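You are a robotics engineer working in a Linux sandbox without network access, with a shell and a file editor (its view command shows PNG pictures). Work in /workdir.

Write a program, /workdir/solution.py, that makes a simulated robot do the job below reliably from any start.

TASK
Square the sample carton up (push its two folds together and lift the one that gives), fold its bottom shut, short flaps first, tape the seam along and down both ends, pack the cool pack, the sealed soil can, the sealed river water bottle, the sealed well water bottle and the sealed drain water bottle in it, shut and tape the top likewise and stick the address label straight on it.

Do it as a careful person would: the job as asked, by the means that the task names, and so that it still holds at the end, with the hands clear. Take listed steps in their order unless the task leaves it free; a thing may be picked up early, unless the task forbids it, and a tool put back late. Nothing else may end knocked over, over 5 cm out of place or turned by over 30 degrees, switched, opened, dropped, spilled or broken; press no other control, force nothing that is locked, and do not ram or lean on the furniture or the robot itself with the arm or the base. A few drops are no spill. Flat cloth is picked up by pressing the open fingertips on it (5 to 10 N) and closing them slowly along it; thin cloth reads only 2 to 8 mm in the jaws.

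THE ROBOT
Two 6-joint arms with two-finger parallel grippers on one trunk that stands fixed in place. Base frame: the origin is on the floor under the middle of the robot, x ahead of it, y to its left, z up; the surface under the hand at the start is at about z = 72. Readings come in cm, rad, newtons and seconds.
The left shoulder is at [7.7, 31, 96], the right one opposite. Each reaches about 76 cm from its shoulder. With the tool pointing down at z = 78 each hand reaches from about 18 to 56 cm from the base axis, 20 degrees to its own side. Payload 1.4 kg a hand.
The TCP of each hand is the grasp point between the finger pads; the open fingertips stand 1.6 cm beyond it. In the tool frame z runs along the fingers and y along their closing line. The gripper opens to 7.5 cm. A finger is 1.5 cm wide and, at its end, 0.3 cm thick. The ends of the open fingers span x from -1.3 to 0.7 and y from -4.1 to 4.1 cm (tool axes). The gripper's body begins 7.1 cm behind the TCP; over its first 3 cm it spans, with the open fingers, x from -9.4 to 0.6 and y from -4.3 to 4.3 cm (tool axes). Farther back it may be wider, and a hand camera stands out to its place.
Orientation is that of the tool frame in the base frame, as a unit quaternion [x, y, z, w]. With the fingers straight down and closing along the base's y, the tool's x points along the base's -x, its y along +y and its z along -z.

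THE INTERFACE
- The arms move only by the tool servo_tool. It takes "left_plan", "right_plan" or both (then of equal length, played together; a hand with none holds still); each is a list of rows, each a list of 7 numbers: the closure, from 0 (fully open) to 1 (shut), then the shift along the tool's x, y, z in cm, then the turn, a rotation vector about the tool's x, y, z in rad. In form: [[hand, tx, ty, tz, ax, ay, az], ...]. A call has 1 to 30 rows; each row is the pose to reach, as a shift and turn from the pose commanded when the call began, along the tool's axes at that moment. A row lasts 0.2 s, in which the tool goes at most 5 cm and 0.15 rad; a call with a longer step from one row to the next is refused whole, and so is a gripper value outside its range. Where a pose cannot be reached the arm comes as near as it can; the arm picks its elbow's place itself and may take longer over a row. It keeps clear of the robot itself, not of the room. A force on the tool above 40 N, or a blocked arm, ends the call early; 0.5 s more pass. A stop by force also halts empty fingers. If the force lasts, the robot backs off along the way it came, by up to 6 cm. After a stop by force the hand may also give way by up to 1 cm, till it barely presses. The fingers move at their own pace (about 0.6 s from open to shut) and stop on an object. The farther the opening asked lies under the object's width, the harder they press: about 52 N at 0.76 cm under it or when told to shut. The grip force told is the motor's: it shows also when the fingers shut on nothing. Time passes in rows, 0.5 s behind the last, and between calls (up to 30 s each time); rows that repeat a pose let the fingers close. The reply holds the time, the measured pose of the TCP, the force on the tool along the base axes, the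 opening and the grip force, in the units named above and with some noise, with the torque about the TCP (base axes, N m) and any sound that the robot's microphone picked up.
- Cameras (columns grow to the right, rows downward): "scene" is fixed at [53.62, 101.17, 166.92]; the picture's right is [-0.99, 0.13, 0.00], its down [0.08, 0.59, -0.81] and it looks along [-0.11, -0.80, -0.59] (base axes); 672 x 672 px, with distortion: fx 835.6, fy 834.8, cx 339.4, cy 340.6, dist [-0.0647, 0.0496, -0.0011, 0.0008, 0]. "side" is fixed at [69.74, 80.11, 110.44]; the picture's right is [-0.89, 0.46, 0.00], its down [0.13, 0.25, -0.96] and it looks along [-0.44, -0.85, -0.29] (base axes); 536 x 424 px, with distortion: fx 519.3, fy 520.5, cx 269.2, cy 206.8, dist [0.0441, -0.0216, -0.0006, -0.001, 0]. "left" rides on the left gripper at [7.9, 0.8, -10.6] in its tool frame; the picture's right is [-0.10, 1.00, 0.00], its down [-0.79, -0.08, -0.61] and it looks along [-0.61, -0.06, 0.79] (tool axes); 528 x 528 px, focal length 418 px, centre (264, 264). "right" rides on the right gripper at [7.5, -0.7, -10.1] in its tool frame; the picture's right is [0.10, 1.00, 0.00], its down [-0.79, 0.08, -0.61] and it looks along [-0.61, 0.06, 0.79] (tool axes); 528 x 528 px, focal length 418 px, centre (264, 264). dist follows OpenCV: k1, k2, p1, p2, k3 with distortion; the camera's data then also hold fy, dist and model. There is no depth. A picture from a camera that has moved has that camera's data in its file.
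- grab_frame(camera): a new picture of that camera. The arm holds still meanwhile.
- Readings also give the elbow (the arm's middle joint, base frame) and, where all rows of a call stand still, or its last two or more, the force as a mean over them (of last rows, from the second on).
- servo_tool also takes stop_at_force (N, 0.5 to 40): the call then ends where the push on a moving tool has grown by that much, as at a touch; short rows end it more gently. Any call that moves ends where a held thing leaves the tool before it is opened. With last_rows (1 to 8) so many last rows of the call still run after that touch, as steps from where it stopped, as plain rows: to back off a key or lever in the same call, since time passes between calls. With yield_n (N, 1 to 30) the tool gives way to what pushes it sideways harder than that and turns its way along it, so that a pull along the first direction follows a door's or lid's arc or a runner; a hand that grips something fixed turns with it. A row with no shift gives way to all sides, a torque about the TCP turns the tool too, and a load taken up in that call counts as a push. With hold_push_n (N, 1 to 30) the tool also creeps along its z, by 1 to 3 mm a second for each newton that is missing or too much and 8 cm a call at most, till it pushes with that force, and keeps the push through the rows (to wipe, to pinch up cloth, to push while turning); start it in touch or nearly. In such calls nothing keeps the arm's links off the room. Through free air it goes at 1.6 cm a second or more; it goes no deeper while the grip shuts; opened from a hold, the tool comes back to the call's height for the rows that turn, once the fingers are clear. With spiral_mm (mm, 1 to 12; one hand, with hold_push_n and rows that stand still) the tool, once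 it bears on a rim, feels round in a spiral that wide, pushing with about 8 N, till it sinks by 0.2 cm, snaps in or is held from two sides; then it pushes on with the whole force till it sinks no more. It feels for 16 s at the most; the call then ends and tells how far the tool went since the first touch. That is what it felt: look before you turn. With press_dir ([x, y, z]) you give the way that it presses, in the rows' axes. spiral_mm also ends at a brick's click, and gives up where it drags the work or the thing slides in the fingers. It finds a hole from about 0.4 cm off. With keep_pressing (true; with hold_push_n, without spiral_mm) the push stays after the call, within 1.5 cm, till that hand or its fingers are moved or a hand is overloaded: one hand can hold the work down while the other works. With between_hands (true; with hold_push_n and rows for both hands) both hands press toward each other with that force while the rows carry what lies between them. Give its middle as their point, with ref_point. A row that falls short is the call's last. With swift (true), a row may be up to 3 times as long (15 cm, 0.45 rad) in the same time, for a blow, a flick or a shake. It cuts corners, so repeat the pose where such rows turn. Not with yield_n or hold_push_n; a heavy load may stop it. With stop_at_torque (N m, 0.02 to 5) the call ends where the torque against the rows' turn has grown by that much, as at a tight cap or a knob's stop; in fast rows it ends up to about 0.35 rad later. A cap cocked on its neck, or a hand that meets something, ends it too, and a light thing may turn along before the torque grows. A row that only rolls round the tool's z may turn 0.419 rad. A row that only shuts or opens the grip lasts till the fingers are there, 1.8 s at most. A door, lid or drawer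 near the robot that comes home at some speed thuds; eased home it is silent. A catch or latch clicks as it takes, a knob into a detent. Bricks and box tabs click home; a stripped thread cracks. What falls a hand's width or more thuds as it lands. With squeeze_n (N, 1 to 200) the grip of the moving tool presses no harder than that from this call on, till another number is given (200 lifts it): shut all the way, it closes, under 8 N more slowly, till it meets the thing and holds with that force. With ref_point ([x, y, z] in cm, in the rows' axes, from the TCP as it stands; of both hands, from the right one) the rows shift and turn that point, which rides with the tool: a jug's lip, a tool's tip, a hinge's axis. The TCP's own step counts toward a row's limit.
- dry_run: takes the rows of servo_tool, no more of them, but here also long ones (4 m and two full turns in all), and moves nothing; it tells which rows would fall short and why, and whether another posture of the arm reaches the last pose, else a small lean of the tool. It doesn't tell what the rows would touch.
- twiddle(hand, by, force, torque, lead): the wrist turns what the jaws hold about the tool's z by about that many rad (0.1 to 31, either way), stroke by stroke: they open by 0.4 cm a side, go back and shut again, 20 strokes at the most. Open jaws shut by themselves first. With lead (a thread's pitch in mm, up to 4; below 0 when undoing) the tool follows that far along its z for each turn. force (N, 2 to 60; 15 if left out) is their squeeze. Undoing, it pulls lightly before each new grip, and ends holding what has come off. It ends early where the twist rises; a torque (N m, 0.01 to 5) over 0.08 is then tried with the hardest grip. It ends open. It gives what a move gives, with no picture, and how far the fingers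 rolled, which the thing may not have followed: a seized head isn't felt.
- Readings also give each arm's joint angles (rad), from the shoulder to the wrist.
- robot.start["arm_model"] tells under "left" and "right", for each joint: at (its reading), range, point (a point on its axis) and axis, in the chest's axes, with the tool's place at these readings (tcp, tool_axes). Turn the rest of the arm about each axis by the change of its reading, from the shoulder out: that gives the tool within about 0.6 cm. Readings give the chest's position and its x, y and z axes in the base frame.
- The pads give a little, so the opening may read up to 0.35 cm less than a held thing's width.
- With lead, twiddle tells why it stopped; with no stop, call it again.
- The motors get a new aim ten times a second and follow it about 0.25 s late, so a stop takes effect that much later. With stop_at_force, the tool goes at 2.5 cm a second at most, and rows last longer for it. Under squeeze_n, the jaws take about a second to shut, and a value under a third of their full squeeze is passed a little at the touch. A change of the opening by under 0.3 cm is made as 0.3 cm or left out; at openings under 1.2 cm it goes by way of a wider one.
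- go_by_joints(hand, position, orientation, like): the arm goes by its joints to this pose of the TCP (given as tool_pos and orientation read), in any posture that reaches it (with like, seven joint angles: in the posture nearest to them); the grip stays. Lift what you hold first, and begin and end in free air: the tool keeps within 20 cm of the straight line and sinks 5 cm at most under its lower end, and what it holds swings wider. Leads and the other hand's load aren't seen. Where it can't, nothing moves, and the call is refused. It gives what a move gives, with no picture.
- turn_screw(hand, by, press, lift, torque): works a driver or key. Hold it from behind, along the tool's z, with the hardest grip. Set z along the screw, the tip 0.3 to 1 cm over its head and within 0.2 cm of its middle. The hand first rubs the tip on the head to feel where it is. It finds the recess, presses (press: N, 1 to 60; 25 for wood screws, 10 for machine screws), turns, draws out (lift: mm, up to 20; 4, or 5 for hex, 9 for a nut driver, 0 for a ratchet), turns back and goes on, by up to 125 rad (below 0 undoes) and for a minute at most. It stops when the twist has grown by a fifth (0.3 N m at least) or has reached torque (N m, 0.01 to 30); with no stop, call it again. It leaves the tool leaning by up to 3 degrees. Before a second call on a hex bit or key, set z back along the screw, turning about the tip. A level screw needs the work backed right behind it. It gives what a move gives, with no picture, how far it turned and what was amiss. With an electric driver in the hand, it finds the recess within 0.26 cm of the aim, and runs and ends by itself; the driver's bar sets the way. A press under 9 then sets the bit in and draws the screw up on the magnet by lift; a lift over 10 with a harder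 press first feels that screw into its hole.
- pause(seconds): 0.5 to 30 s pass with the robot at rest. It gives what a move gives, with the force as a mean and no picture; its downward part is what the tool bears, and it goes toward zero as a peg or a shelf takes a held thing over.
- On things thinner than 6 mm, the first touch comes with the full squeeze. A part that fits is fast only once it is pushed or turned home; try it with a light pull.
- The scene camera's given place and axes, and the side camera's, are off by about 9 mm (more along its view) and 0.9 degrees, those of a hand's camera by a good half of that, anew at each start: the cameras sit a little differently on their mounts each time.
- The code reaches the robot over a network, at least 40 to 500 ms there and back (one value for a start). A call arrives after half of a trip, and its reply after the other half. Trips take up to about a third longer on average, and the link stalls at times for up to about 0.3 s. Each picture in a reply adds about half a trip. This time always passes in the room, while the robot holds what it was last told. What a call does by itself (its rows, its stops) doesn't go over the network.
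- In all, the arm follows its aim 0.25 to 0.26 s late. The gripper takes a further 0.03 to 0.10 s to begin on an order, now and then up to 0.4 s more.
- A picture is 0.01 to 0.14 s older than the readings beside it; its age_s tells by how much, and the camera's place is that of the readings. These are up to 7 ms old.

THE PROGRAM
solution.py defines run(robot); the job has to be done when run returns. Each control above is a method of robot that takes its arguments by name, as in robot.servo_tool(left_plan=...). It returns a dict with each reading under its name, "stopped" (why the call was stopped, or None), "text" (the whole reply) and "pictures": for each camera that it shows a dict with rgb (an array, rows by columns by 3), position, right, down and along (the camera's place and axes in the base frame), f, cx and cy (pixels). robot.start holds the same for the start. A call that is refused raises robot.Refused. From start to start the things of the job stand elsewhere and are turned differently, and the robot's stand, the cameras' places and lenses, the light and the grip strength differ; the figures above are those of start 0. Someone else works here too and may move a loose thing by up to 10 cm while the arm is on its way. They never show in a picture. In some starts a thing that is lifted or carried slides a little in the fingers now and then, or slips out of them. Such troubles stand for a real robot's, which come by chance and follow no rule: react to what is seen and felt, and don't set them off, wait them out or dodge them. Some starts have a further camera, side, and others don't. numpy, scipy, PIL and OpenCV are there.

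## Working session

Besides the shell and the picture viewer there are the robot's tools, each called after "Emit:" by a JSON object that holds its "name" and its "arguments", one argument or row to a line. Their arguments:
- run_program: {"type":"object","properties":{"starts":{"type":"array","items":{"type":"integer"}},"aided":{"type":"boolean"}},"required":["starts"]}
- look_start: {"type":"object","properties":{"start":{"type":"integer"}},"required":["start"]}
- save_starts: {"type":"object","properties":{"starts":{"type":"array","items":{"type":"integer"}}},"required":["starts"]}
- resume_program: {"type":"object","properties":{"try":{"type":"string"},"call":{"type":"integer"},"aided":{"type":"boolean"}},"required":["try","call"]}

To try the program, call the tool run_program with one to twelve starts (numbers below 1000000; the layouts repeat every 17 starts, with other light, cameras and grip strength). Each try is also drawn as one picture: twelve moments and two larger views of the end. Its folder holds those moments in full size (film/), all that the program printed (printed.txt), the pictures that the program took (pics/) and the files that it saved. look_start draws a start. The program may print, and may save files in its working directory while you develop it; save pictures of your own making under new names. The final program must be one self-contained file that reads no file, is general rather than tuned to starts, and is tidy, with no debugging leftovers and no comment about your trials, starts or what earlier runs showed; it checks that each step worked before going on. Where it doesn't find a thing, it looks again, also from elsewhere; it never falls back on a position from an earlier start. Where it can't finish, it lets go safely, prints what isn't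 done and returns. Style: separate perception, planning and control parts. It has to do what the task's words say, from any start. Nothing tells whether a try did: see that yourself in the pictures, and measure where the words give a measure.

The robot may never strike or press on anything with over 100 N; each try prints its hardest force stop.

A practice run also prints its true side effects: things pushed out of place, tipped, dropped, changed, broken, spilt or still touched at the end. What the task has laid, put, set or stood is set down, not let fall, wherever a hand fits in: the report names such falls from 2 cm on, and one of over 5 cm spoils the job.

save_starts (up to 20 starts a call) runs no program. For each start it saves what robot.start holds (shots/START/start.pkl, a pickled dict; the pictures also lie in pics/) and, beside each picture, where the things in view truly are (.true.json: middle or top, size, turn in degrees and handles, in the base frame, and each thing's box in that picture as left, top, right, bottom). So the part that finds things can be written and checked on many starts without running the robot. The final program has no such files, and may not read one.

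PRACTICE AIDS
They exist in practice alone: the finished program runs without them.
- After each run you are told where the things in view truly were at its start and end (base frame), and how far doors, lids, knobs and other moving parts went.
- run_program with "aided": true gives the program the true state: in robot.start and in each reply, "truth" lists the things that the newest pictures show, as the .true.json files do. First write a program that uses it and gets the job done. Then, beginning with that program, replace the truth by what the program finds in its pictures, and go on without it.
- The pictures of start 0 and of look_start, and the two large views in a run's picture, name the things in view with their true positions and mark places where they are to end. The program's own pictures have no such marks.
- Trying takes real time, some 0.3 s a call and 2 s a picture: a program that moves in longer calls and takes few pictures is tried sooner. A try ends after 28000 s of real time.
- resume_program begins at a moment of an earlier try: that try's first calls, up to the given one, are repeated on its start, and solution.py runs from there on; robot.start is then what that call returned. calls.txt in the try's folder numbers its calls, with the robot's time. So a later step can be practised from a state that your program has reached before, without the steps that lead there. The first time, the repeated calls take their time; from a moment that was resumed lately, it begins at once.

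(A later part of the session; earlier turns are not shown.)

```bash
cd /workdir; cat src/c_control.py src/e_planning.py src/f_motions.py
```

```text
# =====================================================================================================
# Control
# =====================================================================================================

CREEP = 0.25                             # cm in a row: slow enough to touch hard things gently


class Stopped(Setback):
    """The robot ended a move early."""


class Load:
    """What a hand holds: its weight, its centre and covering spheres, in the tool frame."""

    def __init__(self, weight=0.0, centre=ZERO, spheres=np.zeros((0, 4))):
        self.weight, self.centre, self.spheres = weight, centre, spheres

    def wrench(self, rot):
        force = self.weight * Z + 0 * rot[..., 0]
        return np.concatenate([force, np.cross(rot @ self.centre / 100, force)], -1)


class Hands:
    """Moves both hands to true poses, allowing for the arms' offsets, softness and friction."""

    ROW_SHIFT, ROW_TURN, CALL_ROWS = 4.5, 0.14, 30

    def __init__(self, robot):
        self.robot, self.reading = robot, robot.start
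        self.arms = {hand: Arm(hand) for hand in HANDS}
        self.loads = {hand: Load() for hand in HANDS}
        self.drag = {hand: np.zeros(6) for hand in HANDS}       # -1..1: which way each joint last moved
        self.droop = {hand: np.zeros(6) for hand in HANDS}      # how far the joints rest off their command
        self.command = {hand: self.read_pose(hand) for hand in HANDS}
        self.targets = {hand: Target(*self.command[hand], FULL_GAP) for hand in HANDS}
        self.sounds = ''

    def call(self, name, **arguments):
        try:
            reply = getattr(self.robot, name)(**arguments)
        except self.robot.Refused as refusal:
            raise Setback(f'{name} was refused: {refusal}') from None
        if 'left_tool_pos' in reply:
            self.reading = reply
        self.sounds += reply['text']
        return reply

    # ---- readings

    def read_pose(self, hand):
        rot = Rotation.from_quat(self.reading[hand + '_orientation']).as_matrix()
        return np.array(self.reading[hand + '_tool_pos'], float), rot

    def read_joints(self, hand):
        return self.arms[hand].solve(*self.read_pose(hand))[0]

    def wrench(self, hand):
        target = self.targets[hand]
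        return target.wrench + self.loads[hand].wrench(target.rot)

    def joints(self, hand):
        q = self.read_joints(hand)
        return q + self.arms[hand].bending(q, self.wrench(hand), self.drag[hand])

    def pose(self, hand):
        """Where the hand truly is."""
        return Target(*self.arms[hand].pose(self.joints(hand)), self.gap(hand))

    def gap(self, hand):
        return float(self.reading[hand + '_finger_gap'])

    def lag(self, hand, offset=TIP):
        """How far a point of the tool has stayed off its target."""
        return self.pose(hand).point(offset) - self.targets[hand].point(offset)

    def spheres(self, hand):
        """Centres and radii that cover an arm and its load."""
        pose, held = self.pose(hand), self.loads[hand].spheres
        centres = self.arms[hand].spheres(self.joints(hand), self.gap(hand))
        return np.vstack([centres, pose.pos + held[:, :3] @ pose.rot.T]), np.r_[RADII, held[:, 3]]

    def heard(self, word):
        return word in self.sounds

    # ---- moves

    def adopt(self, hand):
        """Take the present pose as the hand's target."""
        pose = self.pose(hand)
        self.targets[hand] = Target(pose.pos, pose.rot, self.targets[hand].gap)

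    def move(self, speed=2.0, turn_rate=7.0, ramp=3.0, rest=1, options=None, **ways):
        """Go straight through each hand's way points, the hands in step.

        speed, turn_rate and ramp bound the cm, degrees and newtons of change in one row.
        """
        ways = {hand: way if isinstance(way, list) else [way] for hand, way in ways.items()}
        now = {hand: self.targets[hand] for hand in ways}
        paths = {hand: [] for hand in ways}
        for index in range(max(map(len, ways.values()))):
            ahead, rows = {}, 1
            for hand, way in ways.items():
                a, b = now[hand], way[min(index, len(way) - 1)]
                ahead[hand] = b if b.gap is not None else b.opened(a.gap)
                rows = max(rows, norm(b.pos - a.pos) / speed, norm(b.wrench[:3] - a.wrench[:3]) / ramp,
                           math.degrees(norm(to_rotvec(a.rot.T @ b.rot))) / turn_rate)
            rows = math.ceil(rows - 1e-6)
            for hand in ways:
                paths[hand] += [now[hand].toward(ahead[hand], (row + 1) / rows) for row in range(rows)]
            now = ahead
        self.play({hand: path + path[-1:] * rest for hand, path in paths.items()}, options)

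    def follow(self, hand, postures, gap, pace=1.0):
        """Go through postures, straight in joint space."""
        arm, path, self.droop[hand] = self.arms[hand], [], np.zeros(6)
        for a, b in zip(postures, postures[1:]):
            line = arm.pose(np.linspace(a, b, 8))[0]
            rows = math.ceil(max(np.abs(b - a).max() / 0.11, norm(np.diff(line, axis=0)).sum() / 3.5, 1) / pace)
            path += [Target(*arm.pose(a + (b - a) * min(1, row / rows)), gap) for row in range(1, rows + 2)]
        self.play({hand: path + path[-1:]})

    def grip(self, hand, gap, rest=2, **options):
        self.play({hand: [self.targets[hand].opened(gap)] * (1 + rest)}, options)

    def relax(self, *hands):
        """Let the hands' push fade."""
        self.move(**{hand: self.targets[hand].slack() for hand in hands})

    def settle(self, *hands, within=0.5):
        """In free air: learn how far the joints rest off their targets and make up for it."""
        off = [hand for hand in hands if norm(self.lag(hand)) > within]
        for hand in off:
            target = self.targets[hand]
            error = self.arms[hand].solve(target.pos, target.rot)[0] - self.joints(hand)
            self.droop[hand] = np.clip(self.droop[hand] + 0.6 * error, -0.03, 0.03)
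        if off:
            self.move(**{hand: self.targets[hand] for hand in off})

    def skim(self, hand, start, way):
        """Go a level way in short steps, keeping the height closely, till something holds the hand back."""
        trim = 0.0
        for distance in np.arange(0, norm(way), 0.6):
            self.move(CREEP, **{hand: start.shifted(distance * unit(way) + trim * Z)})
            if self.lag(hand) @ unit(way) < -0.7:
                return
            trim -= 0.7 * (self.lag(hand)[2] + trim)
        raise Setback('nothing was felt')

    def commands(self, hand, path):
        """The poses to ask for so that the soft arm comes to the path's targets."""
        arm, path = self.arms[hand], [self.targets[hand]] + path
        rots = np.array([target.rot for target in path])
        q = arm.solve(np.array([target.pos for target in path]), rots)[0]
        wrench = np.array([target.wrench for target in path]) + self.loads[hand].wrench(rots)
        drags = [self.drag[hand]]
        for step in np.diff(q, axis=0):
            drags.append(np.clip(drags[-1] + step / math.radians(0.4), -1, 1))
        self.drag[hand], drags = drags[-1], np.array(drags)
        q += arm.torques(q, wrench) / STIFFNESS + STICTION * drags + self.droop[hand] - arm.bending(q, wrench, drags)
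        return list(zip(*arm.pose(np.clip(q[1:], JOINT_LOW + 0.01, JOINT_HIGH - 0.01))))

    def play(self, paths, options=None):
        """Send each hand's targets as rows; a row is split where its command would step too far."""
        wanted = {hand: self.commands(hand, path) for hand, path in paths.items()}
        now, rows = {hand: self.command[hand] for hand in paths}, []
        for index in range(len(next(iter(paths.values())))):
            steps = {hand: (wanted[hand][index][0] - pos, to_rotvec(rot.T @ wanted[hand][index][1]))
                     for hand, (pos, rot) in now.items()}
            parts = math.ceil(max(1, *(max(norm(shift) / self.ROW_SHIFT, norm(twist) / self.ROW_TURN)
                                       for shift, twist in steps.values())))
            for share in np.arange(1, parts + 1) / parts:
                rows.append({hand: (pos + share * steps[hand][0], rot @ from_rotvec(share * steps[hand][1]),
                                    paths[hand][index]) for hand, (pos, rot) in now.items()})
            now = {hand: wanted[hand][index] for hand in paths}
        for first in range(0, len(rows), self.CALL_ROWS):
            self.send(rows[first:first + self.CALL_ROWS], options or {})

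    def send(self, rows, options):
        plans = {}
        for hand in rows[0]:
            origin, axes = self.command[hand]
            plans[hand + '_plan'] = [
                [float(np.clip(1 - target.gap / FULL_GAP, 0, 1)), *((pos - origin) @ axes).tolist(),
                 *to_rotvec(axes.T @ rot).tolist()] for pos, rot, target in (row[hand] for row in rows)]
        reply = self.call('servo_tool', **plans, **options)
        for hand, (pos, rot, target) in rows[-1].items():
            self.command[hand], self.targets[hand] = (pos, rot), target
        trouble = reply['stopped'] or next((key for key in reply if 'out of reach' in key), None)
        if trouble:
            for hand in rows[-1]:
                self.command[hand] = self.read_pose(hand)
                self.adopt(hand)
            raise Stopped(trouble)


# =====================================================================================================
# Planning
# =====================================================================================================

PARKED = np.array([-0.6, 0.0, 1.35, 1.1, 1.57, 0.0])
RANDOM = np.random.default_rng(1)
PAST_TIP = np.flatnonzero(FROM_TIP > 2.4)                           # spheres that must never touch the work
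TAPER = np.clip(FROM_TIP / 10, 0.3, 1)[PAST_TIP]                    # near the tips less room will do
JOINT_SWEEP = np.array([45, 45, 38, 24, 18, 10.0])                  # cm that the hand goes for one rad


class World:
    """Everything on the table, as last seen."""

    def __init__(self):
        self.table = None
        self.leaflet, self.feeder, self.gun, self.carton = Leaflet(), make_feeder(), make_gun(), make_flat_carton()
        self.bottles = [make_bottle(f'{water} water bottle', colour)
                        for water, colour in (('river', BLUE), ('well', GREEN), ('drain', RED))]
        self.items, self.packed = [make_cool_pack(), make_can()] + self.bottles, []

    def things(self):
        return [self.leaflet, self.feeder, self.gun, self.carton] + self.items

    def fixtures(self):
        """The obstacles that have to stay where they are."""
        return self.solids(self.carton, *self.items)

    def solids(self, *without):
        """All obstacles but these things. Until the leaflet is found, all space at its height is one."""
        if self.leaflet.place is None:
            return [Solid([60, 0, TABLE_Z], [200, 200, Leaflet.HEIGHT + 1])]
        return self.table.surroundings() + [solid for thing in self.things() if thing.place is not None
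                                            and thing not in without for solid in thing.solids()]


def room_left(arm, q, gap, solids, other=None, held=()):
    """How much room (cm) an arm has in these postures; only the fingertips may touch the table.

    `other` holds the other arm's spheres, `held` those of a load in the tool frame.
    """
    spheres = arm.spheres(q, gap)
    room = [trunk_clearance(spheres) - 1.5, clearance(spheres, RADII, solids),
            ((spheres[..., PAST_TIP, 2] - RADII[PAST_TIP] - TABLE_Z) / TAPER).min(-1)]
    if other is not None:
        room.append(separation(spheres, RADII, *other))
    if len(held):
        pos, rot = arm.pose(q)
        load = pos[..., None, :] + held[:, :3] @ np.swapaxes(rot, -1, -2)
        links = slice(len(HAND) + 4, None)
        room += [clearance(load, held[:, 3], [*solids, *TRUNK, *SHOULDERS]),
                 (load[..., 2] - held[:, 3] - TABLE_Z).min(-1),
                 separation(load, held[:, 3], spheres[..., links, :], RADII[links])]
        if other is not None:
            room.append(separation(load, held[:, 3], *other))
    return np.min(room, 0)


def room_at_work(pos, rot, gap, work):
    """How much room a hand has at solids that only its fingertips may touch."""
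    own = PAST_TIP < len(HAND)
    spheres, radii = hand_spheres(pos, rot, gap)[..., PAST_TIP[own], :], RADII[PAST_TIP[own]]
    return np.min([((solid.distance(spheres) - radii) / TAPER[own]).min(-1) for solid in work], 0)


def ease(arm, pos, rot, gap, solids, **conditions):
    """Like room_left, for poses of the tool; nearness to the joints' limits counts as lack of room."""
    q, leeway = arm.solve(pos, rot)
    room, gap = np.array(20 * leeway), np.broadcast_to(gap, leeway.shape).ravel()
    able = np.flatnonzero(leeway > 0)
    for batch in np.array_split(able, 1 + len(able) // 800) if len(able) else ():
        room.flat[batch] = np.minimum(room.flat[batch],
                                      room_left(arm, q.reshape(-1, 6)[batch], gap[batch], solids, **conditions))
    return room


def plan_route(arm, start, goal, room, wanted=3.0):
    """Postures from start to goal between which `room` (a function of postures) stays ample."""
    ends = np.array([start, goal])
    end_room = np.minimum(room(ends), wanted) - 0.4

    def slack(q):
        away = (np.abs(q[..., None, :] - ends) * JOINT_SWEEP).max(-1)
        outward = arm.chain(q)[0][..., 4, :] - arm.base
        radial = (outward * heading(np.degrees(arm.sign * q[..., 0]))).sum(-1)
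        return np.minimum(room(q) - np.minimum(wanted, (end_room + 0.1 * away).min(-1)), radial - 6)

    def free(a, b):
        line = np.linspace(a, b, 3 + int(norm((b - a) * JOINT_SWEEP) / 1.5))
        return slack(line[::6]).min() > 0 and slack(line).min() > 0

    if free(start, goal):
        return [start, goal]
    nodes = [ends]
    for pos, rot in zip(*arm.pose(ends)):
        shifts = grid((0, 4, 9, 16), (0, 4, 9, 16))[1:] @ [Z, -rot[:, 2]]
        q, leeway = arm.solve(pos + shifts, rot)
        nodes.append(q[leeway > 0.02])
    for spread in (0.15, 0.3, 0.6):
        nodes.append(start + RANDOM.uniform(-0.2, 1.2, (90, 1)) * (goal - start) + RANDOM.normal(0, spread, (90, 6))
                     - spread * np.array([0, 0.8, 0.3, 0, 0, 0]))
    nodes = np.vstack(nodes)
    nodes = nodes[((slack(nodes) > 0) & (arm.leeway(nodes) > 0.05)) | (np.arange(len(nodes)) < 2)]
    cost, checked = norm((nodes[:, None] - nodes) * JOINT_SWEEP) + 6, set()
    cost[0, 1] = cost[1, 0] = np.inf
    for _ in range(700):
        before = dijkstra(cost, indices=1, return_predecessors=True)[1]
        if before[0] < 0:
            break
        route = [0]
        while route[-1] != 1:
            route.append(before[route[-1]])
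        for a, b in zip(route, route[1:]):
            if (a, b) not in checked and not free(nodes[a], nodes[b]):
                cost[a, b] = cost[b, a] = np.inf
                break
            checked.add((a, b))
        else:
            return list(nodes[route])
    if wanted > 1.6:
        return plan_route(arm, start, goal, room, wanted / 2)
    raise Setback('no free way for the arm')


# ---- views

def in_sight(eyes, points, solids):
    """Whether no solid stands between each eye (n, 3) and each point (m, 3)."""
    shares = np.linspace(0.05, 0.9, 18)[:, None]
    lines = eyes[:, None, None] + shares * (points[:, None] - eyes[:, None, None])
    return clearance(lines, 0.0, [*solids, *TRUNK, *SHOULDERS]) > 0.6


def image_points(arm, mount, q, points):
    """Where points (m, 3) fall in a hand's camera: x / z, y / z and z, for each posture."""
    pos, rot = arm.pose(q)
    seen = (points - (pos + rot @ mount[0])[:, None]) @ (rot @ mount[1])
    return np.concatenate([seen[..., :2] / np.maximum(seen[..., 2:], 1), seen[..., 2:]], -1)


def sample_views(arm, mount, points, distances, solids, other, count=3000, lowest=35):
    """Free postures whose camera looks at one of the points, and which of the points each one sees."""
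    rise = np.degrees(np.arcsin(RANDOM.uniform(sin(lowest), 1, count)))
    axes = aim(RANDOM.uniform(0, 360, count), rise, RANDOM.uniform(0, 360, count))
    eye = RANDOM.choice(points, count) - RANDOM.uniform(*distances, (count, 1)) * axes[..., 2]
    rot = axes @ spin(0, -0.22) @ mount[1].T
    pos = eye - rot @ mount[0]
    free = ease(arm, pos, rot, FULL_GAP, solids, other=other) > 3.5
    q = arm.solve(pos[free], rot[free])[0]
    x, y, depth = np.moveaxis(image_points(arm, mount, q, points), -1, 0)
    framed = (depth > 10) & (np.abs(x) < 0.54) & (y > -0.54) & (y < np.where(np.abs(x) < 0.17, 0.2, -0.15))
    return q, framed, eye[free]


def calibration_views(arm, mount, landmarks, solids, other, count):
    """Postures whose views of the landmarks tell the most about the joints' offsets."""
    q, seen, eyes = sample_views(arm, mount, landmarks, (22, 48), solids, other)
    seen &= in_sight(eyes, landmarks, solids)
    base = image_points(arm, mount, q, landmarks)
    changes = [image_points(arm, mount, q + step, landmarks) for step in np.diag(OFFSET_SPREAD)]
    changes += [image_points(arm, mount, q, landmarks + shift) for shift in (X, Y)]
    slopes = (np.stack(changes, -1) - base[..., None])[:, :, :2] * (300 * seen[..., None, None])
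    news, known, chosen = np.einsum('nmia,nmib->nab', slopes, slopes), np.eye(8), []
    for _ in range(min(count, len(q))):
        best = np.trace(np.linalg.inv(known + news)[:, :6, :6] * np.outer(*[OFFSET_SPREAD * JOINT_SWEEP] * 2),
                        axis1=1, axis2=2).argmin()
        chosen.append(q[best])
        known, news[best] = known + news[best], 0
    return sorted(chosen, key=lambda posture: posture[5])


# ---- the hands' motions

HOME = Place()
PAD = np.array([0.0, 0.0, 0.8])          # between the pads, near the fingertips


class Motion:
    """A step of one hand. way(subject, *style) gives its targets; the styles come best first."""

    def __init__(self, hand, way, *choices):
        self.hand, self.way, self.styles = hand, way, list(itertools.product(*choices))

    def rate(self, arm, subject, solids, frames=(HOME,), work=(), **conditions):
        """For each frame by which the subject may be moved: the best style and the room along its way."""
        ways = [self.way(subject, *style) for style in self.styles]
        pos, rot, gap = (np.array([[getattr(target, part) for target in way] for way in ways])
                         for part in ('pos', 'rot', 'gap'))
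        rooms = np.tile(1.5 + room_at_work(pos, rot, gap, work).min(-1) if work else np.full(len(ways), 9.0),
                        (len(frames), 1))
        fit = rooms[0] > min(1.5, rooms.max() - 0.5)
        origins = np.array([frame.origin for frame in frames])[:, None, None]
        axes = np.array([frame.rot for frame in frames])[:, None, None]
        for batch in np.array_split(np.arange(len(frames)), min(len(frames), 1 + len(frames) * pos.size // 30000)):
            poses = origins[batch] + apply(axes[batch], pos[fit] - HOME.origin), axes[batch] @ rot[fit]
            cells = np.ix_(batch, fit)
            rooms[cells] = np.minimum(rooms[cells], ease(arm, *poses, gap[fit], solids, **conditions).min(-1))
        best = (np.minimum(rooms, 3) - 0.4 * np.linspace(0, 1, len(ways)) - 99 * ~fit).argmax(-1)
        return [self.styles[index] for index in best], rooms[np.arange(len(frames)), best]

    def sweep(self, subject, style):
        """The spheres of the hand along its way."""
        centres = np.vstack([hand_spheres(target.pos, target.rot, target.gap) for target in self.way(subject, *style)])
        return np.c_[centres, np.resize(HAND[:, 3], len(centres))]


def finger(side, gap):
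    """The end of one open finger, in the tool frame."""
    return TIP + side * gap / 2 * Y


# Squaring up. The subject is the flat carton's place.

def stop_fold(flat, dip, head):
    return [Target.tip(flat.at(FLAT_ENDS[0] + u, 0, height), flat.aim(head, dip, head / 2 - 90), 0)
            for u, height in ((-2.4, 4), (-1.6, 0))]


def fold_arc(flat, angle, radius):
    return flat.at(HALF_LENGTH + radius * cos(angle), 0, radius * sin(angle))


def prising(flat, angle, rot):
    """The fingertips on the lifted fold, pushing it toward the other fold as hard as the creases need."""
    point = fold_arc(flat, angle, 15.9) + 0.4 * Z
    force = np.interp(angle, (10, 22, 38, 60, 110), (16, 13, 10, 6.5, 4))
    return Target.tip(point, rot).pushing(force * unit(flat.at(FLAT_ENDS[0]) - point))


def lift_fold(flat, dip, head):
    points = [flat.at(FLAT_ENDS[1] + 2, 0, height) for height in (4, 0)]
    points += [fold_arc(flat, angle, 15.8) for angle in (0, 55, 110)] + [fold_arc(flat, 40, 21)]
    return [Target.tip(point, flat.aim(180 - head, dip, 90 - head / 2), 0) for point in points]


STOP_FOLD = Motion(LEFT, stop_fold, (46, 52), (15, 0, 30, 42))
LIFT_FOLD = Motion(RIGHT, lift_fold, (46, 52), (15, 0, 30, 42))

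# Standing up. The fingers fork the upper wall's flap, the lower one lifts it, then both pinch it.

FORK_DEPTH = 3.8


def raised_flap(box, tilt, dip, skew, roll):
    """The hand at the flap while the tube is tipped up about its far end."""
    rise, reach = 2 * HALF_WIDTH * sin(box.shear), 2 * FLAT_SIDE - FORK_DEPTH
    point = box.place.at(1.4 * HALF_WIDTH * cos(box.shear), FLAT_SIDE - reach * cos(tilt) + rise * sin(tilt),
                         reach * sin(tilt) + rise * cos(tilt))
    gap = 0.9 + 1.15 * FORK_DEPTH * sin(max(0, dip - tilt))
    rot = turn(box.place.u, -dip) @ box.place.aim(90 + skew, 0, roll)
    return Target.tip(point, rot, gap, finger(-np.sign(roll), gap))


def fork_flap(box, dip, skew, roll):
    hooked = raised_flap(box, 0, dip, skew, roll)
    under = hooked.opened(hooked.gap + 2.2).shifted(-0.5 * Z)
    outside = under.shifted(-(FORK_DEPTH + 2) * box.place.v)
    return [outside.raised(7), outside, under] + [raised_flap(box, tilt, max(dip, tilt), skew, roll)
                                                  for tilt in (0, 12, 24, 36, 48)]


def lying_like(box):
    """The lying tube that would become this standing one if it were tipped up on the spot."""
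    foot = box.place.world(-HALF_WIDTH * heading(box.shear))
    return Box(Place(*foot[:2], box.place.yaw).moved(v=-FLAT_SIDE), box.shear, lying=True)


def carry_stages(lying, standing):
    """The tube's places and tilts while it is brought, still leaning, to where it shall stand."""
    goal = lying_like(standing).place
    return [(lying.at(lying.place.toward(goal, share).moved(v=-back)), tilt)
            for share, back, tilt in ((0, 0, 48), (0.2, 2, 48), (0.5, 2, 58), (0.8, 1, 70), (1, 0, 78))]


def carry_tube(lying, standing, skew, roll):
    return [raised_flap(box, tilt, tilt, skew, roll).opened(0) for box, tilt in carry_stages(lying, standing)]


FORK_STYLES = (35, 48, 60), (0, 25, -25), (90, -90)
FORK_FLAP = {hand: Motion(hand, fork_flap, *FORK_STYLES) for hand in HANDS}

# Folding. The subject is the standing box.

END = {LEFT: LEFT_END, RIGHT: RIGHT_END}
OUTWARD = {LEFT: -1, RIGHT: 1}


def pinch_end(box, hand):
    """A short flap between the fingers. The two hands stand askew, so that a push squares the tube."""
    place, sign = box.place, OUTWARD[hand]
    point = place.at(sign * HALF_LENGTH, 0, box.top + 5.4) + (2 * sign - 1) * heading(place.yaw + box.shear)
    return Target.tip(point, place.aim(box.shear, 52), 0)


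def in_fork(box, angle):
    """The left hand's outer finger on its short flap, whose edge stays between the fingers, and the way to push."""
    point, push = box.on_flap(LEFT_END, angle, 6.1, 3, 0.2)
    gap, tilt = np.interp(angle, (10, 22, 34, 46), (0, 2.5, 3.5, 3.8)), np.interp(angle, (22, 70), (0, 15))
    return Target.tip(point, turn(box.place.v, -tilt) @ box.place.aim(90, 53), gap, finger(1, gap)), push


def on_short_flap(box, hand, angle, head, roll, radius=6.2):
    """The shut fingertips on a short flap, and the way to push."""
    point, push = box.on_flap(END[hand], angle, radius, proud=0.5)
    rot = box.place.aim(END[hand] + 180 - OUTWARD[hand] * head, np.interp(angle, (0, 90, 110), (48, 66, 72)), roll)
    return Target.tip(point, rot, 0), push


def fold_short(hand):
    return lambda box, head, roll: [on_short_flap(box, hand, angle, head, roll)[0] for angle in (-20, 45, 108)]


def back_wall(hand):
    def way(box, head, dip, roll):
        sign = OUTWARD[hand]
        rot = box.place.aim(END[hand] + 180 - sign * head, dip, roll)
        return [Target.tip(box.place.at(sign * (HALF_LENGTH + off), 0, box.top - 2.2 + up), rot, 0)
                for off, up in ((4, 2), (0.5, 0))]
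    return way


FOLD_SHORT = {hand: Motion(hand, fold_short(hand), (0, 20, 40, 55, 70), (0, 30, -30, 60, -60)) for hand in HANDS}
BACK_WALL = {hand: Motion(hand, back_wall(hand), (0, 25, 50, 70), (28, 40, 55), (0, 60, -60)) for hand in HANDS}

SKI = np.array([-4.95, 0, -1.2])         # the middle of the fingers' slanted edge


def ski(box, head, lean):
    """The fingers' slanted edge comes down across both short flaps."""
    rot = turn(box.place.u, lean) @ box.place.aim(head, 90 + 31.6)
    return [Target.tip(box.place.at(0, -2.6, box.top + height), rot, 0, SKI) for height in (10, -0.7)]


def on_long_flap(box, side, angle, dip=10, inward=2.5):
    """The hand that pinches a long flap at its left end and turns with it."""
    sign = 1 if side == FAR_SIDE else -1
    point = box.on_flap(side, angle, 5.8, sign * (HALF_LENGTH - 0.35 - inward))[0]
    return Target.tip(point, turn(box.place.u, sign * angle) @ box.place.aim(0, dip), 0)


def roll_long(side):
    return lambda box, dip: [on_long_flap(box, side, 0, dip, -3).opened(4.5)] + [
        on_long_flap(box, side, angle, dip) for angle in (0, 40, 75 if box.on_flaps else 60)]


def over_long_flap(box, side, angle, u, rot, gap=0.0):
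    point, push = box.on_flap(side, angle, 5.9, -u if side == FAR_SIDE else u, 0.5)
    return Target.tip(point, rot, gap, finger(1, gap)), push


def shut_long(side, u):
    return lambda box, head, dip: [over_long_flap(box, side, angle, u, box.place.aim(head, dip))[0]
                                   for angle in (15, 90)]


SKI_ON = Motion(RIGHT, ski, (0, 180), (0, 8, 15))
ROLL_LONG = {side: Motion(LEFT, roll_long(side), (12, 20, 28)) for side in (FAR_SIDE, NEAR_SIDE)}
SHUT_LONG = {LEFT: Motion(LEFT, shut_long(FAR_SIDE, -5), (0,), (35, 45)),
             RIGHT: Motion(RIGHT, shut_long(NEAR_SIDE, 1), (135, 110, 90), (45, 60))}



def reach_in(box):
    """The farthest poses for packing."""
    return [Target.tip(box.place.at(u, 0, height + lift), box.place.aim(0, dip), 5)
            for u, height, dip in ((0, 1, 90), (-9.2, 6.8, 100)) for lift in (0, 19)]


REACH_IN = Motion(RIGHT, reach_in)

# Taping, from the right end to the left.

GUN_GRIP = Target([-5.2, -1.7, -0.6], aim(0, 75, 180), 0)           # in the gun's frame
TAPE_DOWN, START_LEAN, END_LEAN, CUT_LEAN = 4.8, 10, 58, 36
ROLLER_U = HALF_LENGTH + BOARD / 2 + ROLLER_RADIUS


def in_hand(grip, points):
    return (points - grip.pos) @ grip.rot


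def gun_load(grip=GUN_GRIP):
    return Load(4.0, in_hand(grip, 2.5 * X), np.c_[in_hand(grip, GUN_SPHERES[:, :3]), GUN_SPHERES[:, 3]])


def roller_at(box, u, height, lean, force=ZERO, grip=GUN_GRIP):
    """The hand when the roller's middle is here, over the seam, and the handle leans the way it goes."""
    axes = box.place.rot @ np.array([sin(lean) * X - cos(lean) * Z, cos(lean) * X + sin(lean) * Z, -Y]).T
    roller = in_hand(grip, ROLLER)
    return Target.tip(box.place.at(u, 0, box.top + height), axes @ grip.rot, 0, roller).pushing(force, at=roller)


def tape_seam(box):
    return [roller_at(box, *stop) for stop in (
        (ROLLER_U + 3, -TAPE_DOWN, START_LEAN), (ROLLER_U, 4, START_LEAN), (-ROLLER_U, 2, END_LEAN),
        (-ROLLER_U - 1, -TAPE_DOWN, END_LEAN), (-ROLLER_U - 3, -TAPE_DOWN, CUT_LEAN))]


def pin_down(box, u, head, dip, roll):
    return [Target.tip(box.place.at(u, 5.2, box.top + height), box.place.aim(head, dip, roll), 0) for height in (5, 0)]


TAPE_SEAM = Motion(RIGHT, tape_seam)
PIN_DOWN = Motion(LEFT, pin_down, (2, -2), (-45, -65, -85), (55, 40), (0, 45, -45))

# Turning over, between two fingertips on the left wall and one on the right wall.

DRIVE_GAP = 5.5


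def drive(axis, twist, dip):
    """The left hand at a point of the left wall, turned about the box's length."""
    return Target.tip(axis.at(-HALF_LENGTH - 0.5), turn(axis.u, twist) @ axis.aim(0, dip), DRIVE_GAP)


def drive_turn(box, dip, middle):
    return [drive(box.place, middle + twist, dip).raised(height)
            for twist, height in ((-45, 8.3), (45, 6.5), (0, 15.5))]


def pivot(box, head, dip, roll):
    rot = box.place.aim(180 - head, dip, roll)
    return [Target.tip(box.place.at(HALF_LENGTH + off, 0, height), rot, 0)
            for off, height in ((3, 12), (0.5, 6.5), (0.5, 15.5))]


DRIVE = Motion(LEFT, drive_turn, (25, 30, 35), (0, 10, -10))
PIVOT = Motion(RIGHT, pivot, (20, 35, 50, 65), (30, 45, 55), (0, 30, 60, 90))
```

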